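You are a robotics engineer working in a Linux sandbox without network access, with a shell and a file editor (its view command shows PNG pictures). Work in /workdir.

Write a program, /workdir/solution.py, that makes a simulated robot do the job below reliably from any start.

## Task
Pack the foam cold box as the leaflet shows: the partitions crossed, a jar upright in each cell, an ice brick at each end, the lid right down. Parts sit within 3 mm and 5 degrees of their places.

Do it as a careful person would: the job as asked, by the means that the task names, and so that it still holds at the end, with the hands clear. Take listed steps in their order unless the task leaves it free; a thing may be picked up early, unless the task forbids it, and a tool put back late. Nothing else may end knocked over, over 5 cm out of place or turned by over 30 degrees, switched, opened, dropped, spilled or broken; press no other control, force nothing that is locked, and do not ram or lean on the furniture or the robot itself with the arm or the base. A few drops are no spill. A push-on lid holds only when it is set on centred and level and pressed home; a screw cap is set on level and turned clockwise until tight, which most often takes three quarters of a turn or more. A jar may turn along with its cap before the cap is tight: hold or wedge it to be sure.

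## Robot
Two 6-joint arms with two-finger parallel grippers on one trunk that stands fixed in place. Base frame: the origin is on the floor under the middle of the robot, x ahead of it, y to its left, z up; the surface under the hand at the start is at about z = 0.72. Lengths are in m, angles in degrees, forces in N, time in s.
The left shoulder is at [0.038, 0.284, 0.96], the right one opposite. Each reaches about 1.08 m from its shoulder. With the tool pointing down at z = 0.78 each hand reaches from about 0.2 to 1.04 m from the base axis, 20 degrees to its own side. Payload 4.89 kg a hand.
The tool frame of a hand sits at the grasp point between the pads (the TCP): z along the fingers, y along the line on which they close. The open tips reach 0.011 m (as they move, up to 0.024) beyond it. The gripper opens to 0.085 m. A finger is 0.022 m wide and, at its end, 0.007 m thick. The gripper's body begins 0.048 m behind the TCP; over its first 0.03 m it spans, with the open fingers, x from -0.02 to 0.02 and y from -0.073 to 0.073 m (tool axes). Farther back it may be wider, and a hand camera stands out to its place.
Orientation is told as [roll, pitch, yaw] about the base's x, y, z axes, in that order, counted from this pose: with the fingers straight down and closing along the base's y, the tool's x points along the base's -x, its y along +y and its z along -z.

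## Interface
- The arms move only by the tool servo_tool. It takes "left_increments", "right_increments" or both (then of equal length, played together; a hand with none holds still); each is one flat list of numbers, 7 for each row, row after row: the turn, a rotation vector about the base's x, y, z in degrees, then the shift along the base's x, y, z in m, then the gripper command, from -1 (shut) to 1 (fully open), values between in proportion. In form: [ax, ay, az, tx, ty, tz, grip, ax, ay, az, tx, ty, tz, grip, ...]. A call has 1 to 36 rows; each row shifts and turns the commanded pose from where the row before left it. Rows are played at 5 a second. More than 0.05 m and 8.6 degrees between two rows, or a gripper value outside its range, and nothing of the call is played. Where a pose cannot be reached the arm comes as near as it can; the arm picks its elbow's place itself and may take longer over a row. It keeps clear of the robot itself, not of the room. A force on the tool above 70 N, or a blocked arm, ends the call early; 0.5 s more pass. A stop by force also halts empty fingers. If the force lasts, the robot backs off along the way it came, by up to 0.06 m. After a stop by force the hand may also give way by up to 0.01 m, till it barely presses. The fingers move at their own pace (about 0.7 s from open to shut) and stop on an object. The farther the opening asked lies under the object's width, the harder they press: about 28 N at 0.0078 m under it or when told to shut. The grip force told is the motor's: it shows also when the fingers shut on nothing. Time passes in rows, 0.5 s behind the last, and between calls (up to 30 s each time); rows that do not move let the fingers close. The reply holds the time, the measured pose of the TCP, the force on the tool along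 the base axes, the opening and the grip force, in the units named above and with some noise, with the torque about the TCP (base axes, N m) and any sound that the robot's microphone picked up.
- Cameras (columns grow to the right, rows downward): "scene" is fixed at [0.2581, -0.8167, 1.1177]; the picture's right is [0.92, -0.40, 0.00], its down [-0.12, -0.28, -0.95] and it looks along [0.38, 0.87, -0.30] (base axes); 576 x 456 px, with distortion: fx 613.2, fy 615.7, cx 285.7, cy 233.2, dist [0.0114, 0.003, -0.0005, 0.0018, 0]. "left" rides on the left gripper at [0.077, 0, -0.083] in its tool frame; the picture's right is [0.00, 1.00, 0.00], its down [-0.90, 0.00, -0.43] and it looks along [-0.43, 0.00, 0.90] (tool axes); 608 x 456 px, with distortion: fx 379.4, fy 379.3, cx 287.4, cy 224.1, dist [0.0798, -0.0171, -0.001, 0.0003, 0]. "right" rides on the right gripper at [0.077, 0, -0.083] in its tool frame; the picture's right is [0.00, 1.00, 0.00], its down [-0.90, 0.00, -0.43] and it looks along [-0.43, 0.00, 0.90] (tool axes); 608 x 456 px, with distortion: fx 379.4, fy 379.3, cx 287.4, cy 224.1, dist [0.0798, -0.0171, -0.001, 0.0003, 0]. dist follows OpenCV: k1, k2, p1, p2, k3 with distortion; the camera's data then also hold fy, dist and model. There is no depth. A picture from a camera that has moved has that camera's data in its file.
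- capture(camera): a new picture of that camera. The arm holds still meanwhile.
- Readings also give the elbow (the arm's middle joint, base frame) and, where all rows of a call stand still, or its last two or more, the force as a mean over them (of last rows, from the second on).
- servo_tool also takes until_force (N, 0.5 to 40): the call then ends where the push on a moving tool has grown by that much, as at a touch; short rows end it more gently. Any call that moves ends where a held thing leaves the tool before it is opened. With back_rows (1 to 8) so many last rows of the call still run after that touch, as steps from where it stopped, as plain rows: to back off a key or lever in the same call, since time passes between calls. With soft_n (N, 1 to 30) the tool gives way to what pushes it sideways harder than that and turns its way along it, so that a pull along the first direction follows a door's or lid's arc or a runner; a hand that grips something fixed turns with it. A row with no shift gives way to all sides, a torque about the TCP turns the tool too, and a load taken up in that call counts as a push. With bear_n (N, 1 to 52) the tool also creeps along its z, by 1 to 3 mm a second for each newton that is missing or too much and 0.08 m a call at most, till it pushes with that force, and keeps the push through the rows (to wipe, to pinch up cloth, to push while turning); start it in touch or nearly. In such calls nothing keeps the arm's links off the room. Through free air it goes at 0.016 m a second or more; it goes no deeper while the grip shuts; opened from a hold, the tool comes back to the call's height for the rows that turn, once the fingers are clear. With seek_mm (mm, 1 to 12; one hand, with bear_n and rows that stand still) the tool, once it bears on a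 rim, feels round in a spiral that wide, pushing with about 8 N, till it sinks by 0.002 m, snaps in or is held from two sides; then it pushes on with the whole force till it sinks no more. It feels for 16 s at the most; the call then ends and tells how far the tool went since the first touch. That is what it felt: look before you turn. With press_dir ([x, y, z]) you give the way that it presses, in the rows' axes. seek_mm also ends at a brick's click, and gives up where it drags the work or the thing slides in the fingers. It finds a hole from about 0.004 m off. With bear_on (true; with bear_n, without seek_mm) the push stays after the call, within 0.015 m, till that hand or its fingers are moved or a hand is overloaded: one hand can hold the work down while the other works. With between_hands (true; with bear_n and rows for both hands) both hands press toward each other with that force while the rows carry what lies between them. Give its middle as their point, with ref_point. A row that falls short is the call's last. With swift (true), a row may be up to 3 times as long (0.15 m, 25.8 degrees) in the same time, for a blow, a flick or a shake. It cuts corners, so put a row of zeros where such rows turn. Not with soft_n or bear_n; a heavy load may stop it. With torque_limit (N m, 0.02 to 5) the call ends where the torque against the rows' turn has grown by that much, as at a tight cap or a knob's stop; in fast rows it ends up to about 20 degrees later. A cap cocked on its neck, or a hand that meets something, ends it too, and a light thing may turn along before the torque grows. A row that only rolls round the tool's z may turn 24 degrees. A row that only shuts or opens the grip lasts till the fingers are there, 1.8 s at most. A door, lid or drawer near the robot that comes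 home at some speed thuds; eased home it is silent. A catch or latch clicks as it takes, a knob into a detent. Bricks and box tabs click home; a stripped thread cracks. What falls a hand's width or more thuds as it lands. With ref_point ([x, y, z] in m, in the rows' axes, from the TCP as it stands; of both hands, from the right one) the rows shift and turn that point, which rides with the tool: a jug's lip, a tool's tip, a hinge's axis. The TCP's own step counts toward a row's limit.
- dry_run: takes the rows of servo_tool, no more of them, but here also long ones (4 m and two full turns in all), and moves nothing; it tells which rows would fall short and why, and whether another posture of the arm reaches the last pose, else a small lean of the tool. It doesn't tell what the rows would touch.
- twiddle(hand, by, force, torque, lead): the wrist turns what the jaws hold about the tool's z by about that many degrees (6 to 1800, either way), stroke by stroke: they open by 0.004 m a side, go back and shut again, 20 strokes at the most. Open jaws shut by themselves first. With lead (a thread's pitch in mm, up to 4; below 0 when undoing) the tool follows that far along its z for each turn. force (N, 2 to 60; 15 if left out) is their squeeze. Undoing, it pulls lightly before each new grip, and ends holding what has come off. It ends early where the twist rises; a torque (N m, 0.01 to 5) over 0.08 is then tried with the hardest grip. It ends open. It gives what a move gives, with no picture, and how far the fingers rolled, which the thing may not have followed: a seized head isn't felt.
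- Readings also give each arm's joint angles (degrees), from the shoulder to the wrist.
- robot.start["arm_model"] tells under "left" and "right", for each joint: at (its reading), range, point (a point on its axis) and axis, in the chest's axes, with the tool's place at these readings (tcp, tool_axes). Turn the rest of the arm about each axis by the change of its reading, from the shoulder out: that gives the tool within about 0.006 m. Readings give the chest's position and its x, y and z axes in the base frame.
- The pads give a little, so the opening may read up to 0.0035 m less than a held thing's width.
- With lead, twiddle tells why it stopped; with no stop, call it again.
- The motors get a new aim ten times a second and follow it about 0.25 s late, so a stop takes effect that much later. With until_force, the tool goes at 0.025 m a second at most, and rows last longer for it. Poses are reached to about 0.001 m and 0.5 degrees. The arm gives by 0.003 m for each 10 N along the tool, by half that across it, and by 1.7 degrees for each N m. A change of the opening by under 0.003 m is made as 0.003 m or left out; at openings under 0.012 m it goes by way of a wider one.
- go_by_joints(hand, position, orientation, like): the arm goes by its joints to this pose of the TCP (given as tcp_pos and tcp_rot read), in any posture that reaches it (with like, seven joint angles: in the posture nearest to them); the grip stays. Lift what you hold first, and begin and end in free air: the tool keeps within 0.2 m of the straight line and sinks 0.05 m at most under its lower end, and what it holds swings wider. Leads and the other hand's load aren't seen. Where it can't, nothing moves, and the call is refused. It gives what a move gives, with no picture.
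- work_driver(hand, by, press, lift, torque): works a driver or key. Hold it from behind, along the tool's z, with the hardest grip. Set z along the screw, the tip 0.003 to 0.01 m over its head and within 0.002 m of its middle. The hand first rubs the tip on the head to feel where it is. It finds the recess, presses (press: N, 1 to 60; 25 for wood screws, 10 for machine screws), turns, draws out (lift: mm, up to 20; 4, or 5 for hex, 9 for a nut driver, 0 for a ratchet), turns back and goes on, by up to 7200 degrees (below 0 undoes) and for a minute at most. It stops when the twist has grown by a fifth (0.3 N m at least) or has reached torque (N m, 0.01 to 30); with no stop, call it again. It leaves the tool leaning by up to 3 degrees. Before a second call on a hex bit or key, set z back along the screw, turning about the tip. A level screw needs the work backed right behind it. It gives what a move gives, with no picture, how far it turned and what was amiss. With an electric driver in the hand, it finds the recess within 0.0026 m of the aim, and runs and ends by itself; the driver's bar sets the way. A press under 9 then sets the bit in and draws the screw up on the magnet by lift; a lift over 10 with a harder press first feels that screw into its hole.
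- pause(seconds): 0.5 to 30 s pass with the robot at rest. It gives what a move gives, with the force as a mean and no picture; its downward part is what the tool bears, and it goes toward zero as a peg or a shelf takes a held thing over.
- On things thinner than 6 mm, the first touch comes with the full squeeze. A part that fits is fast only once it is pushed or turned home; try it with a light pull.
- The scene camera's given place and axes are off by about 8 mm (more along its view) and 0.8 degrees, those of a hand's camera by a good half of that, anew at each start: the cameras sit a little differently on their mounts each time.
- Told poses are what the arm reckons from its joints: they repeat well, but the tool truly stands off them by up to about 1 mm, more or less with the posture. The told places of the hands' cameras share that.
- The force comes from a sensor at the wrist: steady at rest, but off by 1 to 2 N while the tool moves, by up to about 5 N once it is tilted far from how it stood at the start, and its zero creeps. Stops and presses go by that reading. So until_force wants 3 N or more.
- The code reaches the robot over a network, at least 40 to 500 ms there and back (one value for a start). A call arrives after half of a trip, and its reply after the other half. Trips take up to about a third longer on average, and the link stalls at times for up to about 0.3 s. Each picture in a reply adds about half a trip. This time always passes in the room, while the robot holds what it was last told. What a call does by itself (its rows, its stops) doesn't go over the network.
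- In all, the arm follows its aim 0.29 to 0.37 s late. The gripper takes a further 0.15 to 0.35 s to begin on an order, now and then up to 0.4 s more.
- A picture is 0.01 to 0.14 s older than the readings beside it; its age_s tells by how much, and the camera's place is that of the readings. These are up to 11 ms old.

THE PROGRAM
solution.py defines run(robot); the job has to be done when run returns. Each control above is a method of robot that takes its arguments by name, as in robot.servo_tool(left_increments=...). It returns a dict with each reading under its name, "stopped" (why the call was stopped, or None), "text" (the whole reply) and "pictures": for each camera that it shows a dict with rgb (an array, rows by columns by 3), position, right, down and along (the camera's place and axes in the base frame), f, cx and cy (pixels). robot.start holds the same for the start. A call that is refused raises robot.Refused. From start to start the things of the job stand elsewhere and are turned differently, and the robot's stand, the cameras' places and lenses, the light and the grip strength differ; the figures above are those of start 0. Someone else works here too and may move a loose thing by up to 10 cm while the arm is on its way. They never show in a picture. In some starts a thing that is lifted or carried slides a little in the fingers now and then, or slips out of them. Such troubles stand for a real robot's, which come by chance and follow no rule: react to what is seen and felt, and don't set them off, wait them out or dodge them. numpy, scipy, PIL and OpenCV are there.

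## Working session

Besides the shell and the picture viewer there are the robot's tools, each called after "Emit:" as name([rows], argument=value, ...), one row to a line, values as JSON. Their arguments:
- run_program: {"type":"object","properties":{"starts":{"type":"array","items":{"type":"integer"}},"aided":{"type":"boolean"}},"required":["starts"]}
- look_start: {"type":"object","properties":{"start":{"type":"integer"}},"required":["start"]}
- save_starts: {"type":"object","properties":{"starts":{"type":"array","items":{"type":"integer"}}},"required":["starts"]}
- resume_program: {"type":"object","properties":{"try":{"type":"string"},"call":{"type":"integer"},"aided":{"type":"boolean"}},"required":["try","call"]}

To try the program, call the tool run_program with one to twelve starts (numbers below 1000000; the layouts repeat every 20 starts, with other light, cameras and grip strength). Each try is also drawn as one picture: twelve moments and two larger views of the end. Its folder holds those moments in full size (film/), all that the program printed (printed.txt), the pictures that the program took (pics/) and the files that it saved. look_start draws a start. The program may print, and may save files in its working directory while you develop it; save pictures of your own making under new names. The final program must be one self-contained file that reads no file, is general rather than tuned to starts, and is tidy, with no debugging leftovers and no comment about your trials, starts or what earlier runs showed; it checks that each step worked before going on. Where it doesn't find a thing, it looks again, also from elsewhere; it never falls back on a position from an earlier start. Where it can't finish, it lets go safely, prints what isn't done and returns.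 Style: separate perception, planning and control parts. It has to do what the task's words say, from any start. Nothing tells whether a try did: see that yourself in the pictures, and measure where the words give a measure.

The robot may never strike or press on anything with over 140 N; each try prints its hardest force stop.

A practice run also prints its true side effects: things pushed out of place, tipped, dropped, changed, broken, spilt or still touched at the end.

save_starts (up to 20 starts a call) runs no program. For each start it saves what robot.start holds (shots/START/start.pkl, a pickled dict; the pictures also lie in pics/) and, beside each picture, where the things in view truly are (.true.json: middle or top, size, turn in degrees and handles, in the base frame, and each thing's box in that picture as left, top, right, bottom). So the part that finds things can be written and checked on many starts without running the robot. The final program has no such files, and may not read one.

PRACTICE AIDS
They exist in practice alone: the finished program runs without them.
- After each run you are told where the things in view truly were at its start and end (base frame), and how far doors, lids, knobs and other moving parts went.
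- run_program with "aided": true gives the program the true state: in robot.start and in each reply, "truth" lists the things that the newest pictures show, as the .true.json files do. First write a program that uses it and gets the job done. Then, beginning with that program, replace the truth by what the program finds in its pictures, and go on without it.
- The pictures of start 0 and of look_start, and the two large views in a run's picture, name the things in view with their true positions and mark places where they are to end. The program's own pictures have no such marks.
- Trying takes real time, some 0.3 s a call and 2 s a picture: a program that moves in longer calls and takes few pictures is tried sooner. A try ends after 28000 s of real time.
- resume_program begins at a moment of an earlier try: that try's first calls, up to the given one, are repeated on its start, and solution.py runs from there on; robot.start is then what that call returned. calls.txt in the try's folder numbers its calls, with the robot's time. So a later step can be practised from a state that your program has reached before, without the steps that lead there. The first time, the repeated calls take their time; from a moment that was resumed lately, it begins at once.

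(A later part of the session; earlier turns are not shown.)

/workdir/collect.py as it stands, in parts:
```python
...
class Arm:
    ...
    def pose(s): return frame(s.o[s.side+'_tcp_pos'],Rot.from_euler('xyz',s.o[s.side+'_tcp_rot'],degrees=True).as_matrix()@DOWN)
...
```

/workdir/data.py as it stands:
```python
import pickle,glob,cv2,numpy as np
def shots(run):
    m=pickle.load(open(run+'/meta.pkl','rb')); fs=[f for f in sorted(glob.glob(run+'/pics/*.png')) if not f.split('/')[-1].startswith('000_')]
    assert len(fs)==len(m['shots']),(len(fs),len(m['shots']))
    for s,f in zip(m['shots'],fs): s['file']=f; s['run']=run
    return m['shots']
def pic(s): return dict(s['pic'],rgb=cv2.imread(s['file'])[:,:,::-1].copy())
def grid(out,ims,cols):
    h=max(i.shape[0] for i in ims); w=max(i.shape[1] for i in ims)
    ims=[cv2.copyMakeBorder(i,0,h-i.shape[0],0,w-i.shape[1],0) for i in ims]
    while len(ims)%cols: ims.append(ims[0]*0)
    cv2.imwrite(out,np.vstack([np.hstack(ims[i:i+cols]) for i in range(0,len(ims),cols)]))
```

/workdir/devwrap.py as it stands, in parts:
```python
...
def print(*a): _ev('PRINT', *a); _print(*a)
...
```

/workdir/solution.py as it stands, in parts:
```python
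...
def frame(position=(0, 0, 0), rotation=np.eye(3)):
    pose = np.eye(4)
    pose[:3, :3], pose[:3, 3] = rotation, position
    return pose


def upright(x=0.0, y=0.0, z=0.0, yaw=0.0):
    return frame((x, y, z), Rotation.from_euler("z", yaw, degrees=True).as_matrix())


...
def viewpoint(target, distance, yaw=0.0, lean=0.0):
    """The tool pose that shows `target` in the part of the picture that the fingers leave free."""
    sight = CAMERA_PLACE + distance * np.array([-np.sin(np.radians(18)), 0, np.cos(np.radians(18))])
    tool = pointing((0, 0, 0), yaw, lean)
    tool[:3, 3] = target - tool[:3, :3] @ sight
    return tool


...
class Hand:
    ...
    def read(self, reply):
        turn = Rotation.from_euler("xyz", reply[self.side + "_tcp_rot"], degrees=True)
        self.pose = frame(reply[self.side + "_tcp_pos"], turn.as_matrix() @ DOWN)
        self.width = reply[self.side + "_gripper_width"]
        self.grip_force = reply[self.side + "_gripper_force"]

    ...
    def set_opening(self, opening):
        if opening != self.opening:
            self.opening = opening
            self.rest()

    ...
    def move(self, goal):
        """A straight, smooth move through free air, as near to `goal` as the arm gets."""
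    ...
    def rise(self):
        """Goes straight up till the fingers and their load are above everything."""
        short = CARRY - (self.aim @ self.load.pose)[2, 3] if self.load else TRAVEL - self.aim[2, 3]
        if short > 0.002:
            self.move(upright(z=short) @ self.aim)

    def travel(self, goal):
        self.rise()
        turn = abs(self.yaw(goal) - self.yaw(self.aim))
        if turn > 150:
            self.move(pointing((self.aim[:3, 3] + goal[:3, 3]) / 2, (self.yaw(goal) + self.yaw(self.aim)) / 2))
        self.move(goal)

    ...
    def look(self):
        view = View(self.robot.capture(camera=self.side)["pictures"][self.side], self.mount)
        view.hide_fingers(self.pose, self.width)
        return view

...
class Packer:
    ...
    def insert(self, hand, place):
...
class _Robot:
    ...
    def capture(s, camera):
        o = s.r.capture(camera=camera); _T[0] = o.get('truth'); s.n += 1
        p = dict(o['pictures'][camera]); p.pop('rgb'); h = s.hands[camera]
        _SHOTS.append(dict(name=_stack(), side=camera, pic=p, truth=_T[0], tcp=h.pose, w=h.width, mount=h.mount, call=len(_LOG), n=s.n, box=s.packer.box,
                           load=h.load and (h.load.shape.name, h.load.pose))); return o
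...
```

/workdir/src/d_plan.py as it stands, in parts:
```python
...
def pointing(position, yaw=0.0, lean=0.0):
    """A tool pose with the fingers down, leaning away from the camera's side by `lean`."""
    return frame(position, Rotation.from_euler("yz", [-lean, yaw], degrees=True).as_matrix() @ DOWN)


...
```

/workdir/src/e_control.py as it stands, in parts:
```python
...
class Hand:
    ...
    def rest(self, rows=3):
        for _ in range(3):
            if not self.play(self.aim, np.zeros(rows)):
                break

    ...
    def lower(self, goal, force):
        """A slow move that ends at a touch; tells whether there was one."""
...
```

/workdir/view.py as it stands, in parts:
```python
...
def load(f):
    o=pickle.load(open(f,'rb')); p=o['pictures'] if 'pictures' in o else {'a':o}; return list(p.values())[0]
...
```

View /workdir/tmp/a.png

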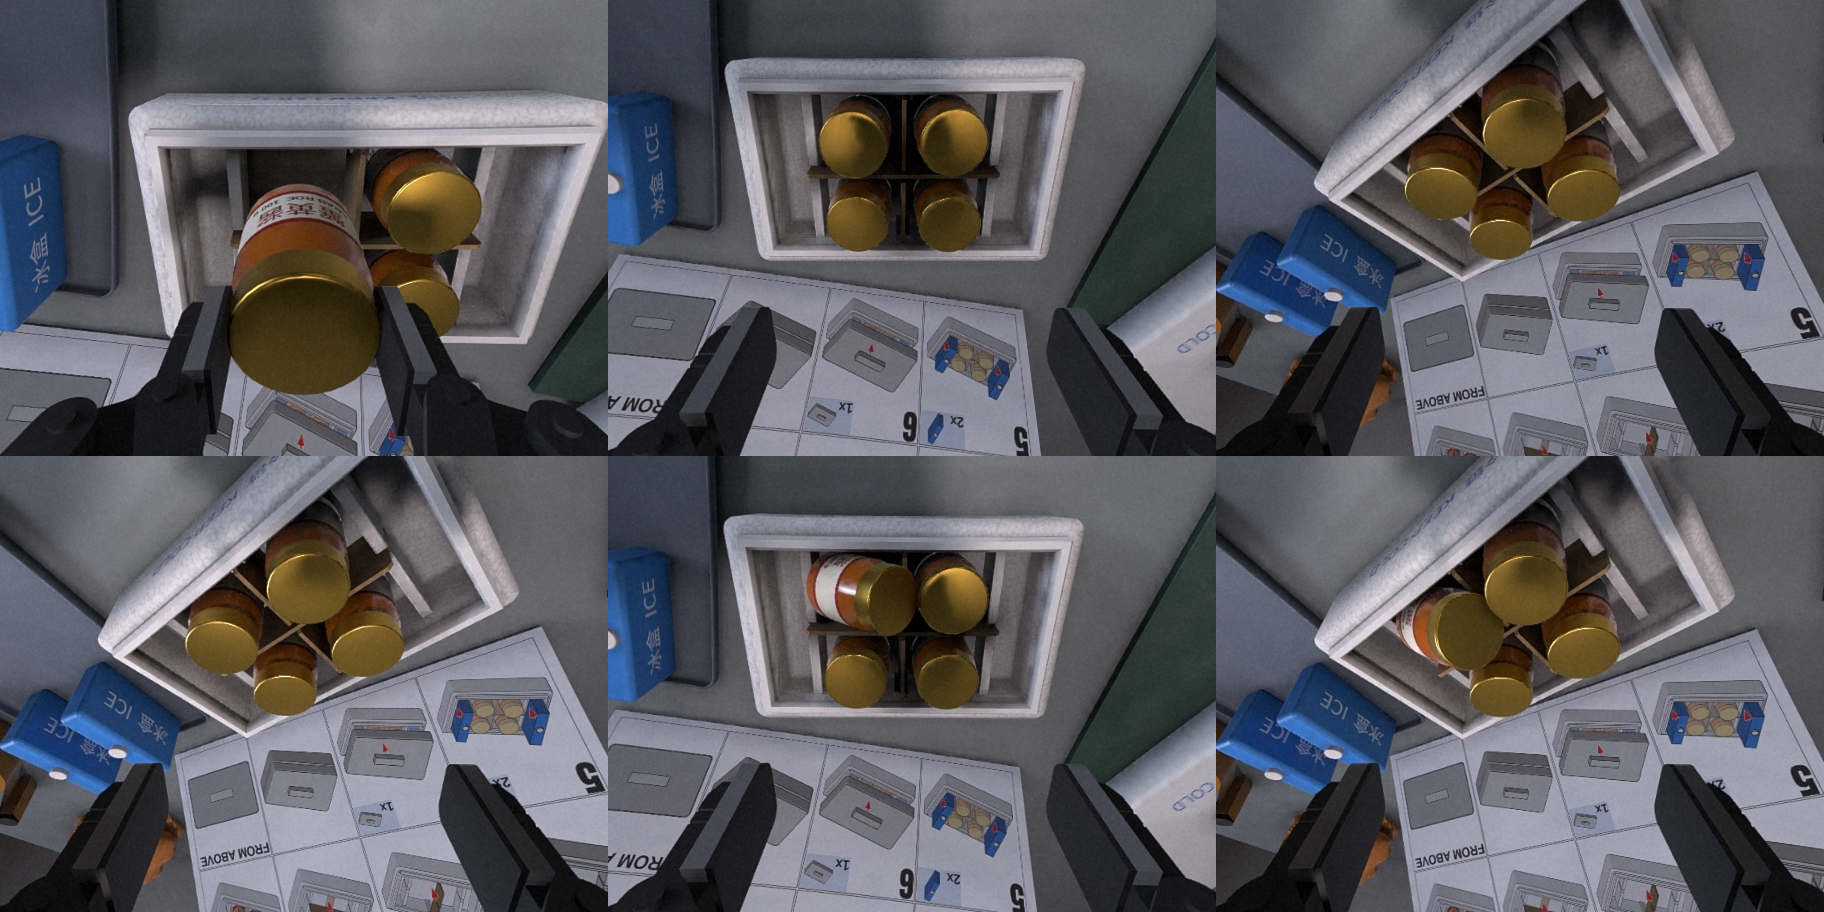

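```bash
cd /workdir && python3 - <<'E'
import pickle
m=pickle.load(open('runs/007_start29/meta.pkl','rb'))
print([ (i,m['log'][i]['n']) for i in (130,131,132,135,136,137)])
for i in (135,136,137): print(m['log'][i]['o']['text'][:200],'...',m['log'][i]['o']['text'][-200:])
E
sed -n '195,206p' runs/007_start29/calls.txt | cut -c1-200; cat ex4.py | head -60
```

```text
[(130, 193), (131, 194), (132, 195), (135, 198), (136, 199), (137, 200)]
t: 444.1
left_tcp_pos: [0.4504, 0.4209, 1.0502]
left_tcp_rot: [0.2, 0.1, -0.2]
left_ft_force: [0.6, 0.2, -0.6]
left_ft_torque: [-0.05, 0.1, 0.0]
left_gripper_width: 0.0852
left_gripper_force: 0.0
left ... .0], [0.0, 1.0, 0.0], [0.0, 0.0, 1.0]]
stopped in row 2 (right hand): the force on the tool changed by as much as was asked; the commanded pose now lies on the row's line, as far along as the tool got
t: 446.2
left_tcp_pos: [0.4504, 0.4209, 1.0502]
left_tcp_rot: [0.2, 0.1, -0.2]
left_ft_force: [0.6, 0.4, -0.5]
left_mean force: [0.69, 0.35, -0.55]
left_ft_torque: [-0.07, 0.1, 0.0]
left_gripper_width ... _elbow: [0.3779, -0.2831, 1.2071]
right joints allow a turn about the tool's z of: [160.0, -180.0]
chest position: [0.0, 0.0001, 0.9599]
chest axes: [[1.0, 0.0, 0.0], [0.0, 1.0, 0.0], [0.0, 0.0, 1.0]]
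t: 448.1
left_tcp_pos: [0.4504, 0.4208, 1.0502]
left_tcp_rot: [0.2, 0.1, -0.2]
left_ft_force: [0.6, 0.3, -0.7]
left_ft_torque: [-0.06, 0.1, 0.0]
left_gripper_width: 0.0852
left_gripper_force: 0.2
left ... t_elbow: [0.3622, -0.2891, 1.229]
right joints allow a turn about the tool's z of: [160.0, -180.0]
chest position: [0.0, 0.0001, 0.9599]
chest axes: [[1.0, 0.0, 0.0], [0.0, 1.0, 0.0], [0.0, 0.0, 1.0]]
195 439.0 s servo_tool
196 440.7 s servo_tool
197 442.3 s servo_tool
198 444.1 s servo_tool
199 446.2 s servo_tool
200 448.1 s servo_tool
201 450.4 s servo_tool
202 450.9 s capture
203 454.3 s servo_tool
204 454.9 s capture
205 455.8 s dry_run
206 458.9 s servo_tool
def run(robot):
    L=A2(robot,'left'); R=A2(robot,'right')
    def W(b,u,v,z):
        a=np.radians(b['yaw']); c=b['centre']; return np.array([c[0]+u*np.cos(a)-v*np.sin(a),c[1]+u*np.sin(a)+v*np.cos(a),z])
    A2.T=T0=robot.start['truth']
    def get(name,near=None,c=90):
        l=find(A2.T,name) or find(T0,name)
        t=l[0] if near is None else min(l,key=lambda t:np.linalg.norm(np.array(t['centre'])-near))
        return dict(t,yaw=wrap(t['yaw'],c))
    b=get('foam cold box')
    R.go(W(b,-0.2,0.12,0.82),[0,-50,50]); R.snap('side0')
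    R.go(W(b,-0.22,0.12,0.95),[0,-50,50])
    p=get('foam lid')
    L.go(W(p,0,0,0.9),[0,0,p['yaw']],G(0.045)); L.snap('lid_a')
    L.go(W(p,0,0,0.85),[0,0,p['yaw']]); L.snap('lid_b')
    for k in range(3):
        o=L.last; e=L.p-o['left_tcp_pos'] if k==0 else tgt-o['left_tcp_pos']
        if k==0: tgt=L.p.copy(); Rt=L.R.copy()
        Rc=Rt@rot_of(o['left_tcp_rot']).T@L.R
        L.go(L.p+e,Rot.from_matrix(Rc@R0.T).as_euler('xyz',degrees=True))
    L.go(W(p,0,0,0.795),[0,0,p['yaw']],until_force=8)
    L.go(g=G(0.024),hold=5); L.go(hold=3)
    for k in range(4):
        if not L.go(W(p,0,0,0.885))['stopped']: break
    L.snap('lid_c')
    for k in range(4):
        if not L.go(W(b,0,0,0.885),[0,0,b['yaw']])['stopped']: break
    L.snap('lid_d'); R.snap('side1')
    L.go(W(b,0,0,0.856))
    L.go(g=G(0.04),hold=3)
    L.go(W(b,0,0,0.89)); L.go(g=-1,hold=2); L.snap('lid_e')
    L.go(W(b,0,0,0.85),until_force=3)
    for z in (0.864,0.862,0.860,0.858,0.856,0.854,0.852,0.85): L.go(W(b,0,0,z),hold=2)
    L.go(W(b,0,0,0.89),hold=5)
    L.go(W(b,0,0,0.85),until_force=3)
    L.go(W(b,0,0,0.95)); L.snap('lid_f')
    R.go(W(b,-0.2,0.12,0.82),[0,-50,50]); R.snap('side2')
    print('\n'*3000)
```

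```bash
cd /workdir && mkdir -p exp && cat > exp/e1.py <<'E'
def run(robot):
    L,R=Hand(robot,'left'),Hand(robot,'right')
    R.opening=0
    jar=lambda o:[(t['centre'],t.get('tilt')) for t in o['truth'] if 'jar' in t['name'] and t['centre'][0]<0.79 and -0.05<t['centre'][1]<0.04]
    tgt=np.array([0.7565,0.0093,0.795])
    L.travel(viewpoint(tgt,0.22,-20,62))
    def snap(n):
        o=robot.capture(camera='left'); R.read(o) if 'right_tcp_pos' in o else 0
        print(n,R.pose[:3,3],R.width,jar(o))
    snap('held')
    R.set_opening(0.058); snap('open')
    R.move(upright(z=0.005)@R.aim); snap('up5')
    R.move(upright(z=0.01)@R.aim); snap('up15')
    print('\n'*3000)
E
cat > exp.sh <<'E'
#!/bin/bash
cd /workdir; cat src/[a-f]_*.py exp/$1.py > solution.py; python3 -c "import solution"
E
chmod +x exp.sh; ./exp.sh e1; python3 - <<'E'
import sys; sys.path.insert(0,'/workdir')
from solution import *
print(viewpoint(np.array([0.7565,0.0093,0.795]),0.22,-20,62).round(3))
E
```

```text
[[-0.441  0.342  0.83   0.656]
 [ 0.161  0.94  -0.302  0.046]
 [-0.883  0.    -0.469  0.862]
 [ 0.     0.     0.     1.   ]]
```

Emit:
resume_program(try="007_start29", call=198, aided=true)

```text
start 29: the program ran to its end; ended at 457 s after 8 calls; force stops 0; side effects: cold jar2 is still touched; picture: runs/008_start29/film.png
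truly, at the start (base frame, m): foam cold box middle [0.78, 0.05, 0.755], turned -79.0 degrees; short partition middle [0.655, 0.409, 0.754], turned -92.0 degrees; long partition middle [0.707, 0.408, 0.754], turned -92.0 degrees; crab roe jar middle [0.716, -0.16, 0.76], turned -89.0 degrees; crab roe jar middle [0.717, -0.244, 0.76], turned -89.0 degrees; crab roe jar middle [0.634, -0.161, 0.76], turned -89.0 degrees; crab roe jar middle [0.635, -0.245, 0.76], turned -89.0 degrees; blue ice brick middle [0.826, -0.161, 0.759], turned -89.0 degrees; blue ice brick middle [0.827, -0.241, 0.759], turned -89.0 degrees; foam lid middle [0.872, 0.418, 0.759], turned -25.0 degrees; red tape gun middle [0.753, -0.386, 0.749], turned 2.0 degrees; new waybill label middle [0.695, -0.515, 0.795], turned -90.0 degrees; jar tray middle [0.742, -0.202, 0.727], turned -89.0 degrees; label feeder middle [0.721, -0.515, 0.757], turned -90.0 degrees
truly, at the end (base frame, m): foam cold box middle [0.78, 0.05, 0.755], turned -79.0 degrees; short partition middle [0.781, 0.05, 0.759], turned -168.0 degrees; long partition middle [0.781, 0.049, 0.759], turned -78.0 degrees; crab roe jar middle [0.818, 0.021, 0.77], turned -78.0 degrees; crab roe jar middle [0.757, 0.003, 0.785], turned -78.0 degrees; crab roe jar middle [0.804, 0.09, 0.77], turned -78.0 degrees; crab roe jar middle [0.744, 0.077, 0.77], turned -78.0 degrees; blue ice brick middle [0.826, -0.161, 0.759], turned -89.0 degrees; blue ice brick middle [0.827, -0.241, 0.759], turned -89.0 degrees; foam lid middle [0.872, 0.418, 0.759], turned -25.0 degrees; jar tray middle [0.742, -0.202, 0.727], turned -89.0 degrees; cold box leaflet middle [1.026, 0.007, 0.853], turned -88.0 degrees; red tape gun middle [0.753, -0.386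, 0.749], turned 2.0 degrees; partition rack middle [0.775, 0.406, 0.732], turned -92.0 degrees
```

```bash
cd /workdir && head -5 runs/008_start29/printed.txt; python3 - <<'E'
import cv2,glob,numpy as np
fs=sorted(glob.glob('runs/008_start29/pics/*_left.png'))[-4:]
ims=[cv2.resize(cv2.imread(f)[20:260,150:450],None,fx=3,fy=3,interpolation=cv2.INTER_CUBIC) for f in fs]
cv2.imwrite('tmp/a.png',np.vstack([np.hstack(ims[:2]),np.hstack(ims[2:])]))
E
```

```text
held [0.7567 0.0094 0.8113] 0.0468 [([0.756, 0.009, 0.77], 0)]
open [0.7566 0.0094 0.8109] 0.0579 [([0.757, 0.003, 0.771], 2)]
up5 [0.7568 0.0097 0.8153] 0.0576 [([0.757, 0.003, 0.775], 3)]
up15 [0.7562 0.0088 0.8257] 0.0576 [([0.757, 0.003, 0.785], 2)]
```

View /workdir/tmp/a.png

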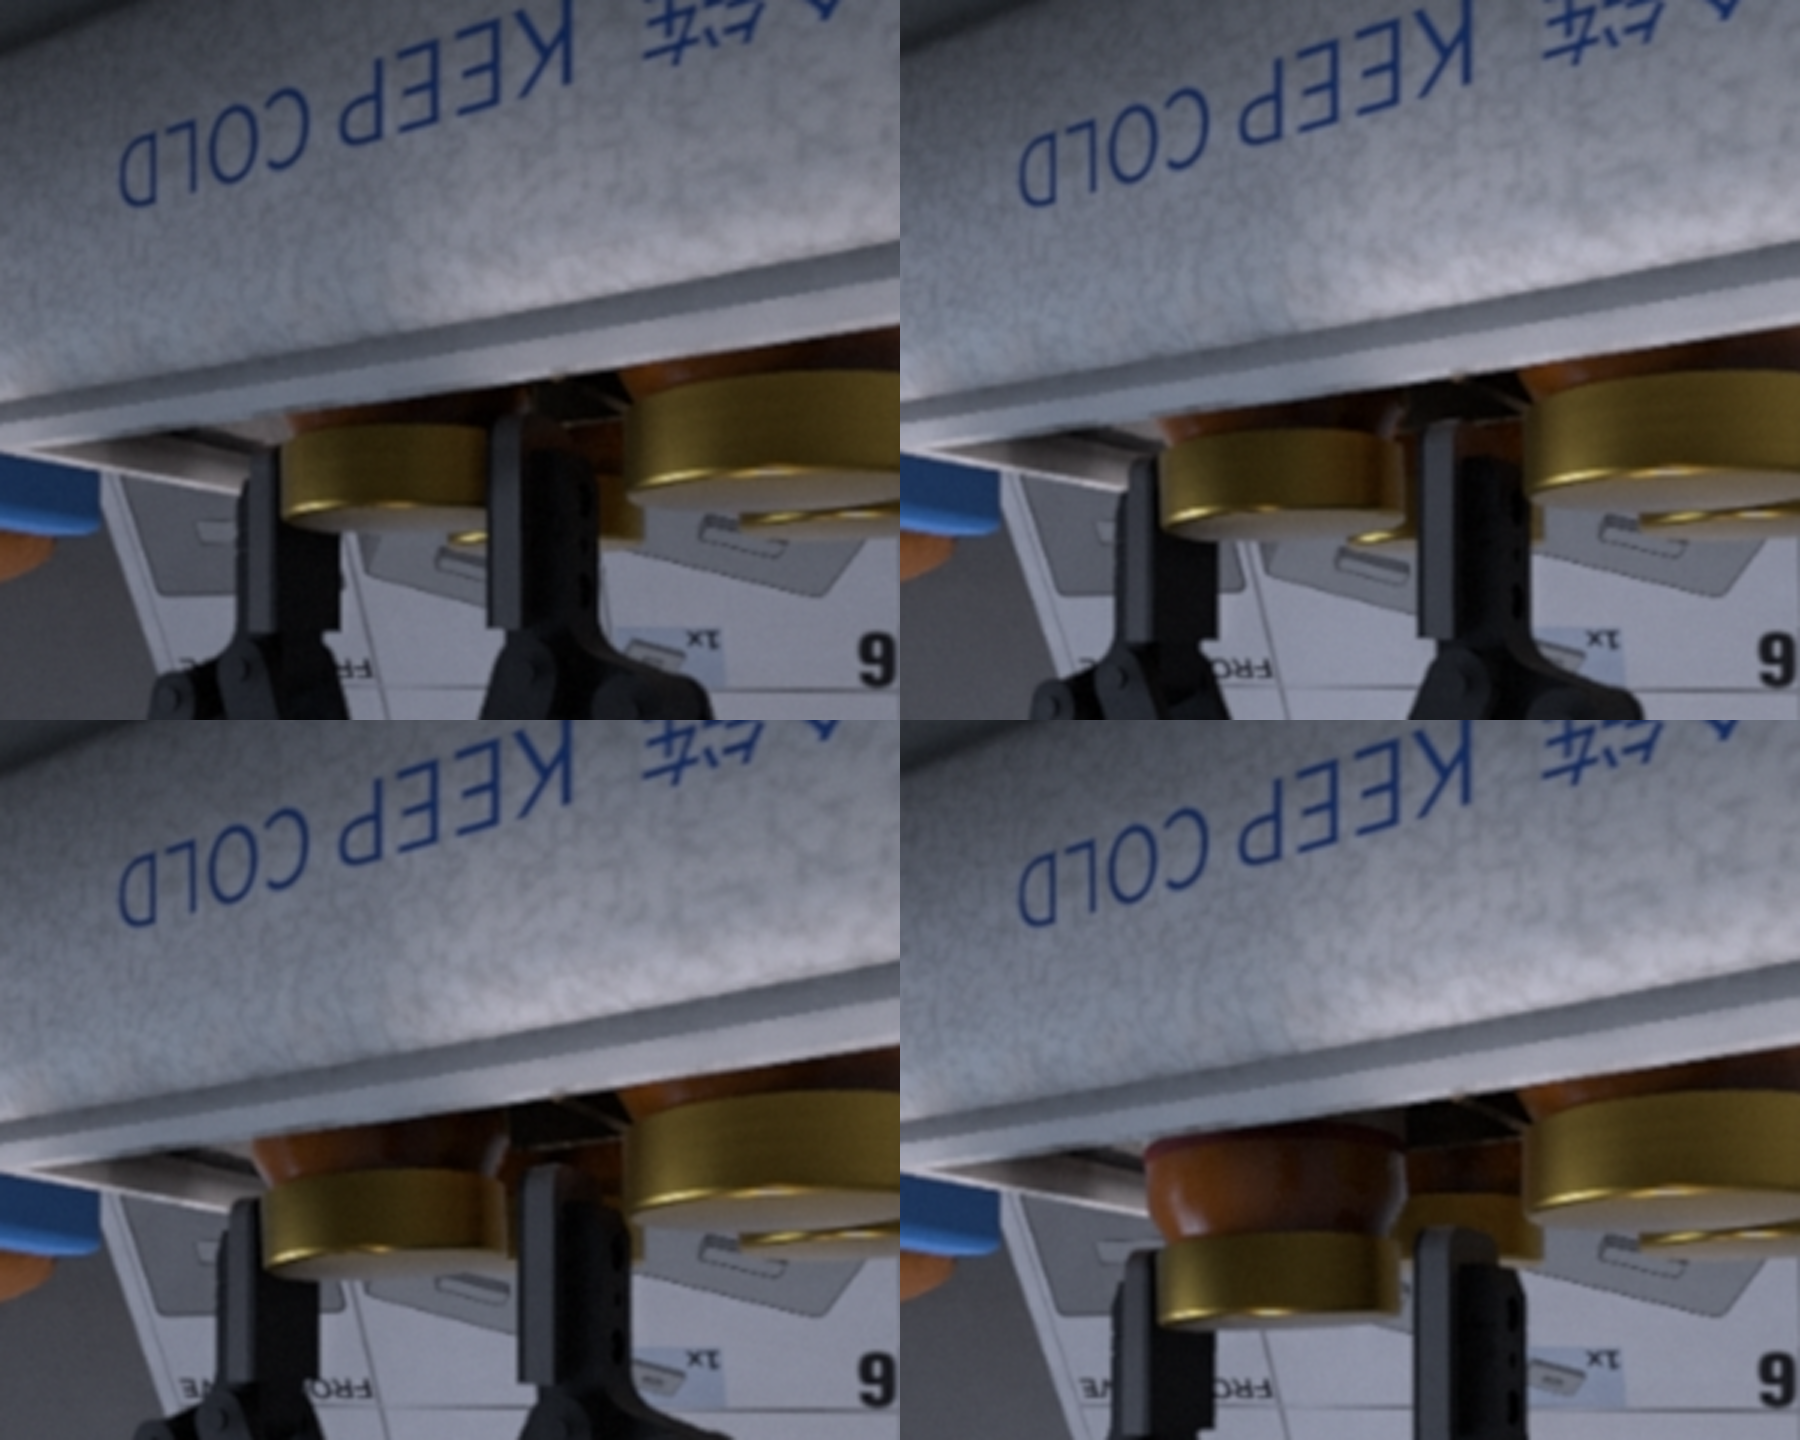

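```bash
cd /workdir && cat > exp/e2.py <<'E'
def run(robot):
    R=Hand(robot,'right'); R.opening=0.058
    last={}
    real=robot.servo_tool
    class W:
        Refused=robot.Refused
        def servo_tool(s,**k):
            o=real(**k); last['o']=o; return o
    R.robot=W()
    def jar(): 
        return [(t['centre'],t.get('tilt')) for t in last['o']['truth'] if 'jar' in t['name'] and t['centre'][0]<0.79 and -0.05<t['centre'][1]<0.04][0]
    rng=np.random.default_rng(1)
    R.rest(1)
    home=np.array([0.7572,0.009])
    for h in (0.081,0.080,0.079,0.078,0.077,0.076,0.075):
        out=[]
        for k in range(6):
            c=jar()[0]; yaw=11.5+rng.uniform(-8,8)
            p=np.array(c[:2])+rng.uniform(-.001,.001,2)
            R.move(pointing((*p,0.734+h),yaw))
            R.set_opening(0); f=last['o']['right_mean force'][2]; w=R.width; z=R.pose[2,3]
            R.move(pointing((*home,0.737+h),yaw))
            R.lower(pointing((*home,0.729+h),yaw),5)
            c0=jar()[0]
            R.set_opening(0.058); c1=jar()
            d=np.linalg.norm(np.subtract(c1[0],c0))
            out.append('%.4f F%.1f w%.1f d%.0f'%(z-0.734,f,w*1000,d*1000))
            if d>0.003:
                print('STUCK',h,k,c0,c1,last['o']['right_mean force'])
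                R.set_opening(0.066); print('  wide',jar(),last['o']['right_mean force'])
                R.set_opening(0.058); print('  back',jar(),last['o']['right_mean force'])
        print(h,' | '.join(out))
    print('\n'*3000)
E
./exp.sh e2
```

```text
(no output)
```

Emit:
resume_program(try="007_start29", call=194, aided=true)

```text
start 29: the program ran to its end; ended at 845 s after 215 calls; force stops 0; side effects: none; picture: runs/009_start29/film.png
truly, at the start (base frame, m): foam cold box middle [0.78, 0.05, 0.755], turned -79.0 degrees; short partition middle [0.655, 0.409, 0.754], turned -92.0 degrees; long partition middle [0.707, 0.408, 0.754], turned -92.0 degrees; crab roe jar middle [0.716, -0.16, 0.76], turned -89.0 degrees; crab roe jar middle [0.717, -0.244, 0.76], turned -89.0 degrees; crab roe jar middle [0.634, -0.161, 0.76], turned -89.0 degrees; crab roe jar middle [0.635, -0.245, 0.76], turned -89.0 degrees; blue ice brick middle [0.826, -0.161, 0.759], turned -89.0 degrees; blue ice brick middle [0.827, -0.241, 0.759], turned -89.0 degrees; foam lid middle [0.872, 0.418, 0.759], turned -25.0 degrees; red tape gun middle [0.753, -0.386, 0.749], turned 2.0 degrees; new waybill label middle [0.695, -0.515, 0.795], turned -90.0 degrees; jar tray middle [0.742, -0.202, 0.727], turned -89.0 degrees; label feeder middle [0.721, -0.515, 0.757], turned -90.0 degrees
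truly, at the end (base frame, m): foam cold box middle [0.781, 0.051, 0.755], turned -78.0 degrees; short partition middle [0.781, 0.051, 0.759], turned -168.0 degrees; long partition middle [0.781, 0.052, 0.759], turned -79.0 degrees; crab roe jar middle [0.819, 0.022, 0.77], turned -78.0 degrees; crab roe jar middle [0.758, 0.009, 0.77], turned -76.0 degrees; crab roe jar middle [0.805, 0.091, 0.77], turned -78.0 degrees; crab roe jar middle [0.742, 0.081, 0.77], turned -81.0 degrees; blue ice brick middle [0.826, -0.161, 0.759], turned -89.0 degrees; blue ice brick middle [0.827, -0.241, 0.759], turned -89.0 degrees; foam lid middle [0.872, 0.418, 0.759], turned -25.0 degrees; jar tray middle [0.742, -0.202, 0.727], turned -89.0 degrees; cold box leaflet middle [1.026, 0.007, 0.853], turned -88.0 degrees; red tape gun middle [0.753, -0.386, 0.749], turned 2.0 degrees; partition rack middle [0.775, 0.406, 0.732], turned -92.0 degrees
```

```bash
cd /workdir; grep -v '^$' runs/009_start29/printed.txt
```

```text
0.081 0.0817 F-0.2 w46.5 d0 | 0.0809 F-0.1 w46.5 d0 | 0.0809 F0.0 w46.5 d0 | 0.0811 F0.2 w45.9 d0 | 0.0810 F-0.0 w46.5 d0 | 0.0809 F0.1 w46.8 d0
0.08 0.0800 F0.1 w46.5 d0 | 0.0801 F0.1 w46.5 d0 | 0.0802 F0.1 w46.5 d1 | 0.0797 F0.0 w46.5 d0 | 0.0796 F0.1 w46.8 d0 | 0.0798 F0.2 w46.8 d0
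0.079 0.0789 F0.3 w46.5 d0 | 0.0792 F-0.0 w46.5 d0 | 0.0793 F0.4 w46.8 d0 | 0.0793 F0.3 w46.8 d0 | 0.0782 F0.2 w46.5 d0 | 0.0789 F-0.0 w46.8 d0
0.078 0.0777 F0.1 w46.5 d0 | 0.0780 F-0.1 w46.8 d0 | 0.0780 F0.1 w46.8 d0 | 0.0784 F0.1 w46.8 d0 | 0.0779 F0.2 w46.5 d0 | 0.0777 F0.1 w46.8 d1
STUCK 0.077 1 [0.757, 0.009, 0.77] ([0.757, 0.016, 0.771], 2) [0.5, 0.05, -0.86]
  wide ([0.757, 0.019, 0.77], 0) [0.68, -0.31, -0.38]
  back ([0.757, 0.016, 0.77], 0) [0.73, 0.46, 0.1]
0.077 0.0767 F-0.2 w46.8 d1 | 0.0774 F1.5 w46.5 d7 | 0.0768 F0.0 w46.8 d1 | 0.0768 F-0.1 w46.8 d0 | 0.0770 F-0.0 w46.8 d0 | 0.0770 F0.2 w46.5 d0
0.076 0.0759 F0.1 w46.8 d0 | 0.0759 F0.4 w46.5 d0 | 0.0761 F0.1 w46.5 d0 | 0.0762 F0.0 w46.8 d0 | 0.0763 F0.2 w46.8 d0 | 0.0762 F1.2 w46.8 d1
0.075 0.0747 F0.3 w46.5 d0 | 0.0752 F1.5 w46.5 d0 | 0.0748 F0.5 w46.8 d0 | 0.0747 F0.4 w46.8 d0 | 0.0751 F0.2 w46.8 d0 | 0.0751 F0.2 w46.8 d0
```

```bash
cd /workdir; ls -la --time-style=full-iso runs/ runs/009_start29 runs/007_start29 | cut -c30-; cat runs/009_start29/calls.txt | tail -2
```

```text
6 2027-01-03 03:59:52.959856128 +0000 .
6 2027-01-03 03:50:02.658242813 +0000 ..
6 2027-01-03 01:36:58.999494493 +0000 002_start0
6 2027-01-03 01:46:44.007519168 +0000 003_start0
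6 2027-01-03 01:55:18.875540884 +0000 004_start0
6 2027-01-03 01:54:28.123538743 +0000 004_start1
6 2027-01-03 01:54:15.983538231 +0000 004_start10
6 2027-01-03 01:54:30.231538832 +0000 004_start11
6 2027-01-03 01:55:31.823541430 +0000 004_start2
6 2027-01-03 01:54:31.799538898 +0000 004_start3
6 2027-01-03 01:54:54.039539836 +0000 004_start4
6 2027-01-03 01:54:53.503539814 +0000 004_start5
6 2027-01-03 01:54:45.415539473 +0000 004_start6
6 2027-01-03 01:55:26.151541191 +0000 004_start7
6 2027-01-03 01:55:10.151540516 +0000 004_start8
6 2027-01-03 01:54:12.003538063 +0000 004_start9
6 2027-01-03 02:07:06.331570723 +0000 005_start1
6 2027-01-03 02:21:02.723606001 +0000 006_start23
6 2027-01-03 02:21:07.079606185 +0000 006_start25
6 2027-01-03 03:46:42.491822788 +0000 007_start29
6 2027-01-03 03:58:36.607852908 +0000 008_start29
6 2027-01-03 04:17:03.195899582 +0000 009_start29



4096 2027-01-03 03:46:42.491822788 +0000 .
4096 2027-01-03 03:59:52.959856128 +0000 ..
6692 1970-01-01 00:00:00.000000000 +0000 calls.txt
4096 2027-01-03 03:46:42.427822785 +0000 film
3593 1970-01-01 00:00:00.000000000 +0000 film.png
3336 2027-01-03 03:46:01.023821039 +0000 meta.pkl
0480 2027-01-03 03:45:50.674929421 +0000 pics
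 763 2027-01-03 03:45:54.011820743 +0000 printed.txt
0942 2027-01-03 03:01:16.682076553 +0000 solution.py



4096 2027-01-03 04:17:03.195899582 +0000 .
4096 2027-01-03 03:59:52.959856128 +0000 ..
9074 1970-01-01 00:00:00.000000000 +0000 calls.txt
4096 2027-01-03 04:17:03.175899581 +0000 film
2412 1970-01-01 00:00:00.000000000 +0000 film.png
4189 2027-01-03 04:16:44.617507173 +0000 printed.txt
8936 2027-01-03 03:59:52.964492353 +0000 solution.py
408 842.3 s servo_tool
409 844.5 s servo_tool
```

```bash
cd /workdir && cat dev.py; python3 - <<'E'
import pickle,collections
m=pickle.load(open('runs/007_start29/meta.pkl','rb'))
t0=0; acc=collections.Counter()
for l in m['log'][:118]:
    t=l['o']['t']; k='/'.join(l['tag'].split('/')[:3]); acc[k]+=t-t0; t0=t
for k,v in acc.most_common(): print(round(v,1),k)
print(t0)
E
```

```text
import glob,time
exec(''.join(open(f).read() for f in sorted(glob.glob('/workdir/src/[abc]_*.py'))))
from data import *
NAMES={'foam cold box':BOX,'foam lid':LID,'short partition':SHORT_CARD,'long partition':LONG_CARD,'crab roe jar':JAR,'blue ice brick':BRICK}
def truths(T,shape):
    out=[]
    for t in T:
        if NAMES.get(t['name']) is shape:
            c=t['centre']; out.append(upright(c[0],c[1],c[2]-t['size'][2]/2,t['yaw']+(90 if shape is BRICK else 0)))
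    return out
def mkview(s,mount=np.eye(4)):
    v=View(pic(s),mount); v.hide_fingers(s['tcp'],s['w']); return v
def err(p,t):
    d=relative(t,p); return np.r_[d[:3,3]*1000,wrap(yaw_of(d)),tilt_of(d)].round(1)
def draw(v,fits,k=1.0,text='',crop=None):
    im=v.rgb[:,:,::-1]; im=(np.clip(im/np.percentile(im,99.5),0,1)**.7*255).astype(np.uint8)
    im=im.copy(); im[v.clear<.5]=im[v.clear<.5]//2+np.uint8([40,0,40])
    o=np.zeros(2)
    if crop: im=im[crop[1]:crop[3],crop[0]:crop[2]]; o=np.array(crop[:2])
    im=cv2.resize(im,None,fx=k,fy=k,interpolation=cv2.INTER_CUBIC)
    for f in fits:
        for p,ok in zip(v.project(apply(f.pose,f.edges.points)),f.edges.found):
            cv2.circle(im,tuple(np.round(((p-o+.5)*k-.5)*8).astype(int)),8,(0,255,0) if ok else (0,0,255),-1,cv2.LINE_AA,3)
    cv2.putText(im,text,(3,14),0,.5,(0,255,255)); return im
def calib_run(S,side,verbose=False):
    vs=[];fs=[];m=np.eye(4); ss=[]
    for s in S:
        if s['side']==side and s['name'].startswith('cal'):
            v=mkview(s,m); t=truths(s['truth'],BOX)[0]
            c=[f for dz in ((-.012,-.008,-.004,0,.004,.008,.012) if not vs else (-.003,0,.003)) for f in detect(BOX,v,t[:3,3],0.03,yaws=yaw_of(t)+np.arange(-3,4,1.5),rest=TABLE+dz,leeway=FREE,most=1)]
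            f=max(c,key=lambda f:f.support)
            if verbose: print(s['name'],err(f.pose,t),round(f.visible,2),sorted([round(g.support,2) for g in c])[::-1])
            vs.append(v); fs.append(f); ss.append(s)
            m,b,rms=calibrate(vs,fs)
    if verbose: print(side,(m[:3,3]*1000).round(1),Rotation.from_matrix(m[:3,:3]).as_rotvec(degrees=True).round(2),err(b,t),round(rms,2))
    return m,b,vs,fs,ss
81.4 pack_next/take/grasp
41.3 prepare/calibrate/look_from
41.0 pack_next/take/measure
37.1 pack_next/insert/move
34.5 pack_next/inspect/find_box
30.6 pack_next/insert/lower
27.8 pack_next/inspect/look_from
19.8 pack_next/take/sightings
19.8 prepare/calibrate/find_box
14.1 pack_next/take/rise
13.5 pack_next/reseat/shut_on
12.6 pack_next/insert/let_go
10.1 prepare/use/park
6.3 pack_next/reseat/move
4.5 pack_next/reseat/lower
2.0 make_safe/rise/move
396.4
```

```bash
cd /workdir && ls runs/002_start0 runs/002_start0/pics; python3 - <<'E'
import pickle,cv2,numpy as np
ims=[]
for k in (1,2,3):
    p=pickle.load(open('runs/002_start0/leaf%d.pkl'%k,'rb')); print(type(p), list(p)[:20])
    q=p if 'rgb' in p else list(p['pictures'].values())[0] if 'pictures' in p else p['pic']
    ims.append(np.asarray(q['rgb'])[::-1,::-1,::-1])
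cv2.imwrite('tmp/a.png',np.hstack(ims))
E
```

```text
runs/002_start0:
box1.pkl
box2.pkl
box3.pkl
box4.pkl
box5.pkl
brick1.pkl
brick2.pkl
calls.txt
film
film.png
jar1.pkl
leaf1.pkl
leaf2.pkl
leaf3.pkl
lid1.pkl
part1.pkl
part2.pkl
part3.pkl
pics
printed.txt
solution.py

runs/002_start0/pics:
000_left.json
000_left.png
000_right.json
000_right.png
000_scene.json
000_scene.png
003_left.json
003_left.png
005_left.json
005_left.png
008_left.json
008_left.png
010_left.json
010_left.png
013_left.json
013_left.png
015_left.json
015_left.png
018_left.json
018_left.png
021_left.json
021_left.png
025_left.json
025_left.png
027_left.json
027_left.png
030_left.json
030_left.png
032_left.json
032_left.png
035_right.json
035_right.png
037_right.json
037_right.png
040_right.json
040_right.png
<class 'dict'> ['stopped', 'text', 'taken', 'truth', 'pictures']
<class 'dict'> ['stopped', 'text', 'taken', 'truth', 'pictures']
<class 'dict'> ['stopped', 'text', 'taken', 'truth', 'pictures']
```

View /workdir/tmp/a.png

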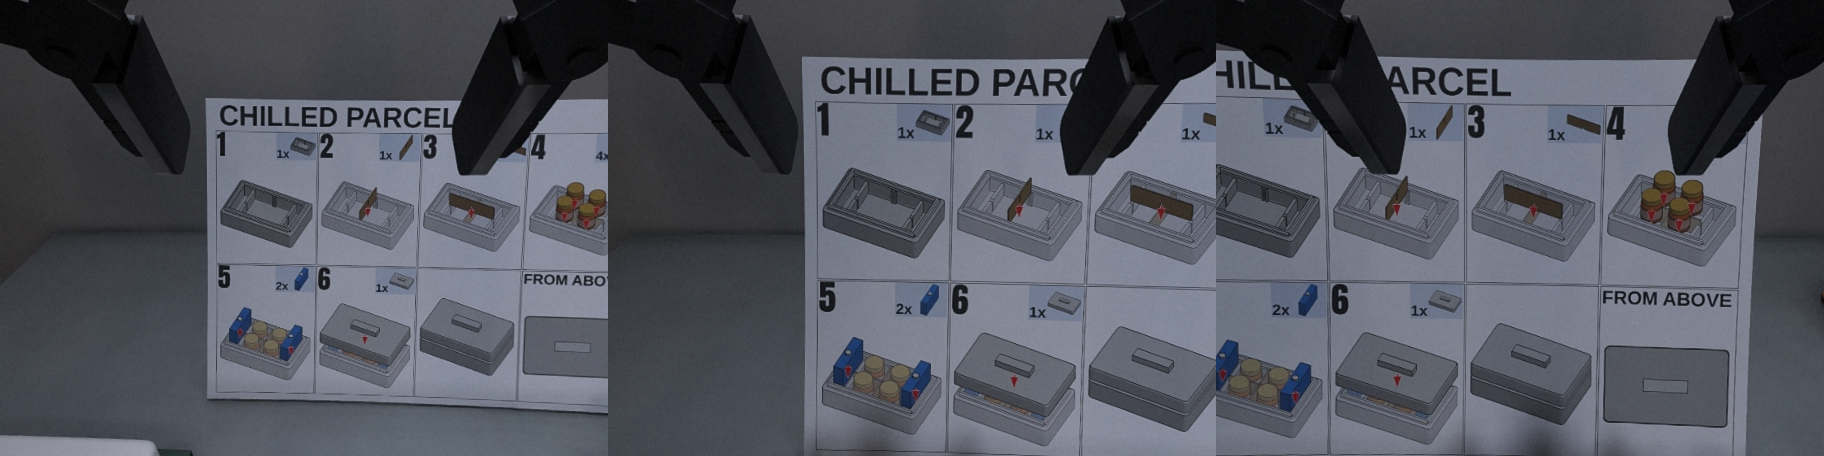

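```bash
cd /workdir && cat > exp/e3.py <<'E'
import pickle
def run(robot):
    R=Hand(robot,'right'); R.opening=0.056
    last={}; out=[]
    real=robot.servo_tool
    class W:
        Refused=robot.Refused
        def servo_tool(s,**k):
            o=real(**k); last['o']=o; return o
        def capture(s,**k):
            o=robot.capture(**k); out.append(dict(pic=o['pictures']['right'],truth=o['truth'],tcp=R.pose,w=R.width,name=last['n'])); return o
    R.robot=W()
    def jar(): 
        return [(t['centre'],t.get('tilt')) for t in last['o']['truth'] if 'jar' in t['name'] and t['centre'][0]<0.79 and -0.05<t['centre'][1]<0.04][0]
    F=lambda:last['o'].get('right_mean force',last['o']['right_ft_force'])
    def snap(n): last['n']=n; R.look()
    def settle(goal):
        R.move(goal)
        for _ in range(2):
            e=goal[:3,3]-R.pose[:3,3]
            if abs(e[2])>0.00015: R.move(frame(e)@R.aim)
    rng=np.random.default_rng(2)
    R.rest(1)
    home=np.array([0.7572,0.009]); n=0
    for k in range(24):
        h=0.0774+rng.uniform(-.0003,.0003); yaw=11.5+rng.uniform(-3,3)
        settle(pointing((*(home+rng.uniform(-.001,.001,2)),0.734+h),yaw))
        R.set_opening(0); f=F()[2]; z=R.pose[2,3]
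        R.move(pointing((*home,0.737+h),yaw))
        R.lower(pointing((*home,0.729+h),yaw),5)
        c0=jar()[0]
        R.set_opening(0.056); c1=jar()
        d=np.linalg.norm(np.subtract(c1[0],c0))
        print('%.4f F%.1f d%.0f'%(z-0.734,f,d*1000))
        if k==0: snap('free')
        if d>0.003:
            print('STUCK',c0,c1,F()); snap('stuck')
            for dz in (0.002,0.002):
                t=R.lower(upright(z=-dz)@R.aim,12); print('  down',t,R.pose[2,3],jar(),F())
                R.set_opening(0); print('  shut',jar(),R.width,F())
                R.set_opening(0.056); print('  open',jar(),F())
                if np.linalg.norm(np.subtract(jar()[0],c0))<0.002: break
            R.move(upright(z=0.005)@R.aim); print('  up',jar(),F())
            n+=1
            if n==4: break
    R.rise(); R.opening=0.085
    lf=[t for t in last['o']['truth']+robot.start['truth'] if 'leaflet' in t['name']][0]; print(lf)
    c=np.array(lf['centre'])
    R.travel(pointing((0.8,0.0,0.93),0,55))
    for name,dy,dz in (('p5',0.13,-0.045),('p4',-0.13,0.03)):
        for dist in (0.2,0.15):
            R.move(viewpoint(c+(0,dy,dz),dist,0,62)); snap(name)
        R.move(viewpoint(c+(0,dy,dz),0.22,0,62))
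    pickle.dump(out,open('e3.pkl','wb'))
    print('\n'*3000)
E
./exp.sh e3; python3 - <<'E'
import sys,pickle; sys.path.insert(0,'/workdir')
from solution import *
m=pickle.load(open('/workdir/runs/007_start29/meta.pkl','rb'))
print([t for t in m['log'][50]['o']['truth'] if 'leaflet' in t['name']])
for d in(0.2,0.15): print(viewpoint(np.array([1.026,0.137,0.853-.045]),d,0,62).round(3))
E
```

```text
[{'name': 'cold box leaflet', 'centre': [1.026, 0.007, 0.853], 'size': [0.42, 0.193, 0.265], 'yaw': -88.0, 'tilt': 0, 'foot_top_z': [0.72, 0.985]}]
[[-0.469  0.     0.883  0.938]
 [ 0.     1.     0.     0.137]
 [-0.883  0.    -0.469  0.872]
 [ 0.     0.     0.     1.   ]]
[[-0.469  0.     0.883  0.988]
 [ 0.     1.     0.     0.137]
 [-0.883  0.    -0.469  0.863]
 [ 0.     0.     0.     1.   ]]
```

```bash
cd /workdir && python3 - <<'E'
s=open('exp/e3.py').read()
a=s.index("    R.travel(pointing((0.8"); b=s.index("    pickle.dump")
s=s[:a]+"""    R.travel(pointing((0.8,0.0,0.95),0,42))
    for name,c in (('p5',(0.962,0.16,0.785)),('p4',(1.032,-0.15,0.885))):
        for dist in (0.22,0.17,0.145):
            R.move(viewpoint(np.array(c),dist,0,42)); snap(name)
        R.move(viewpoint(np.array(c),0.26,0,42))
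"""+s[b:]
open('exp/e3.py','w').write(s)
E
./exp.sh e3
```

```text
(no output)
```

Emit:
resume_program(try="007_start29", call=194, aided=true)

```text
start 29: the program ran to its end; ended at 695 s after 149 calls; force stops 0; side effects: none; picture: runs/010_start29/film.png
truly, at the start (base frame, m): foam cold box middle [0.78, 0.05, 0.755], turned -79.0 degrees; short partition middle [0.655, 0.409, 0.754], turned -92.0 degrees; long partition middle [0.707, 0.408, 0.754], turned -92.0 degrees; crab roe jar middle [0.716, -0.16, 0.76], turned -89.0 degrees; crab roe jar middle [0.717, -0.244, 0.76], turned -89.0 degrees; crab roe jar middle [0.634, -0.161, 0.76], turned -89.0 degrees; crab roe jar middle [0.635, -0.245, 0.76], turned -89.0 degrees; blue ice brick middle [0.826, -0.161, 0.759], turned -89.0 degrees; blue ice brick middle [0.827, -0.241, 0.759], turned -89.0 degrees; foam lid middle [0.872, 0.418, 0.759], turned -25.0 degrees; red tape gun middle [0.753, -0.386, 0.749], turned 2.0 degrees; new waybill label middle [0.695, -0.515, 0.795], turned -90.0 degrees; jar tray middle [0.742, -0.202, 0.727], turned -89.0 degrees; label feeder middle [0.721, -0.515, 0.757], turned -90.0 degrees
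truly, at the end (base frame, m): foam cold box middle [0.78, 0.05, 0.755], turned -79.0 degrees; short partition middle [0.78, 0.05, 0.759], turned -169.0 degrees; long partition middle [0.78, 0.049, 0.759], turned -79.0 degrees; crab roe jar middle [0.817, 0.021, 0.77], turned -78.0 degrees; crab roe jar middle [0.754, 0.008, 0.77], turned -78.0 degrees; crab roe jar middle [0.804, 0.09, 0.77], turned -78.0 degrees; crab roe jar middle [0.743, 0.077, 0.77], turned -78.0 degrees; blue ice brick middle [0.826, -0.161, 0.759], turned -89.0 degrees; blue ice brick middle [0.827, -0.241, 0.759], turned -89.0 degrees; foam lid middle [0.872, 0.418, 0.759], turned -25.0 degrees; cold box leaflet middle [1.026, 0.007, 0.853], turned -88.0 degrees; jar tray middle [0.742, -0.202, 0.727], turned -89.0 degrees; red tape gun middle [0.753, -0.386, 0.749], turned 2.0 degrees; orange t-shirt middle [1.095, -0.436, 0.748], its own corners (two of the hem, then the upper outer ends) [[1.032, -0.418, 0.722], [1.06, -0.506, 0.722], [1.091, -0.533, 0.721], [1.051, -0.354, 0.721]], the middle of its top edge [1.195, -0.457, 0.722], 21% lying open
```

```bash
cd /workdir; grep -v '^$' runs/010_start29/printed.txt
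```

```text
0.0776 F0.2 d0
0.0778 F0.1 d0
0.0771 F0.3 d1
0.0781 F0.0 d0
0.0779 F0.2 d0
0.0775 F0.1 d0
0.0771 F0.2 d4
STUCK [0.754, 0.009, 0.77] ([0.753, 0.013, 0.77], 0) [0.06, 0.45, -0.05]
  down False 0.809 ([0.753, 0.013, 0.77], 0) [0.2, 0.6, 0.2]
  shut ([0.754, 0.009, 0.77], 0) 0.0468 [0.15, 0.67, 0.29]
  open ([0.754, 0.009, 0.77], 0) [0.24, 0.61, 0.08]
  up ([0.754, 0.009, 0.77], 0) [-0.1, 0.5, -0.4]
0.0775 F0.0 d0
0.0776 F0.2 d0
0.0775 F0.2 d5
STUCK [0.753, 0.009, 0.77] ([0.752, 0.014, 0.771], 2) [0.52, 0.01, -0.82]
  down False 0.8093 ([0.752, 0.014, 0.77], 0) [0.2, 1.1, 0.4]
  shut ([0.753, 0.009, 0.77], 0) 0.0468 [0.24, 0.51, 0.38]
  open ([0.753, 0.009, 0.77], 0) [0.26, 0.39, 0.03]
  up ([0.753, 0.009, 0.77], 0) [0.4, 0.1, 0.0]
0.0776 F0.1 d0
0.0777 F1.4 d0
0.0779 F0.0 d0
0.0781 F0.1 d0
0.0774 F0.2 d0
0.0775 F-0.0 d5
STUCK [0.753, 0.008, 0.77] ([0.752, 0.013, 0.771], 2) [0.72, -0.03, -0.71]
  down False 0.8092 ([0.752, 0.013, 0.77], 0) [0.3, 0.5, 0.7]
  shut ([0.753, 0.008, 0.77], 0) 0.0468 [0.23, 0.15, 0.31]
  open ([0.753, 0.008, 0.77], 0) [0.39, 0.01, 0.15]
  up ([0.753, 0.008, 0.77], 0) [0.2, -0.1, -0.1]
0.0772 F-0.0 d5
STUCK [0.754, 0.008, 0.77] ([0.753, 0.013, 0.771], 2) [0.53, -0.11, -0.54]
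  down False 0.8091 ([0.753, 0.013, 0.77], 0) [0.3, 0.6, 0.4]
  shut ([0.754, 0.008, 0.77], 0) 0.0468 [0.52, 0.19, 0.34]
  open ([0.754, 0.008, 0.77], 0) [0.54, -0.02, 0.12]
  up ([0.754, 0.008, 0.77], 0) [0.7, 0.3, -0.6]
{'name': 'cold box leaflet', 'centre': [1.026, 0.007, 0.853], 'size': [0.42, 0.193, 0.265], 'yaw': -88.0, 'tilt': 0, 'foot_top_z': [0.72, 0.985]}
```

```bash
cd /workdir && python3 - <<'E'
import pickle,cv2,numpy as np
S=pickle.load(open('runs/010_start29/e3.pkl','rb'))
print([s['name'] for s in S])
from data import grid
g=lambda s:np.ascontiguousarray((np.clip(np.asarray(s['pic']['rgb'])/np.percentile(s['pic']['rgb'],99.5),0,1)**.8*255).astype(np.uint8)[::-1,::-1,::-1])
grid('tmp/a.png',[g(s) for s in S[-6:]],3)
E
```

```text
['free', 'stuck', 'stuck', 'stuck', 'stuck', 'p5', 'p5', 'p5', 'p4', 'p4', 'p4']
```

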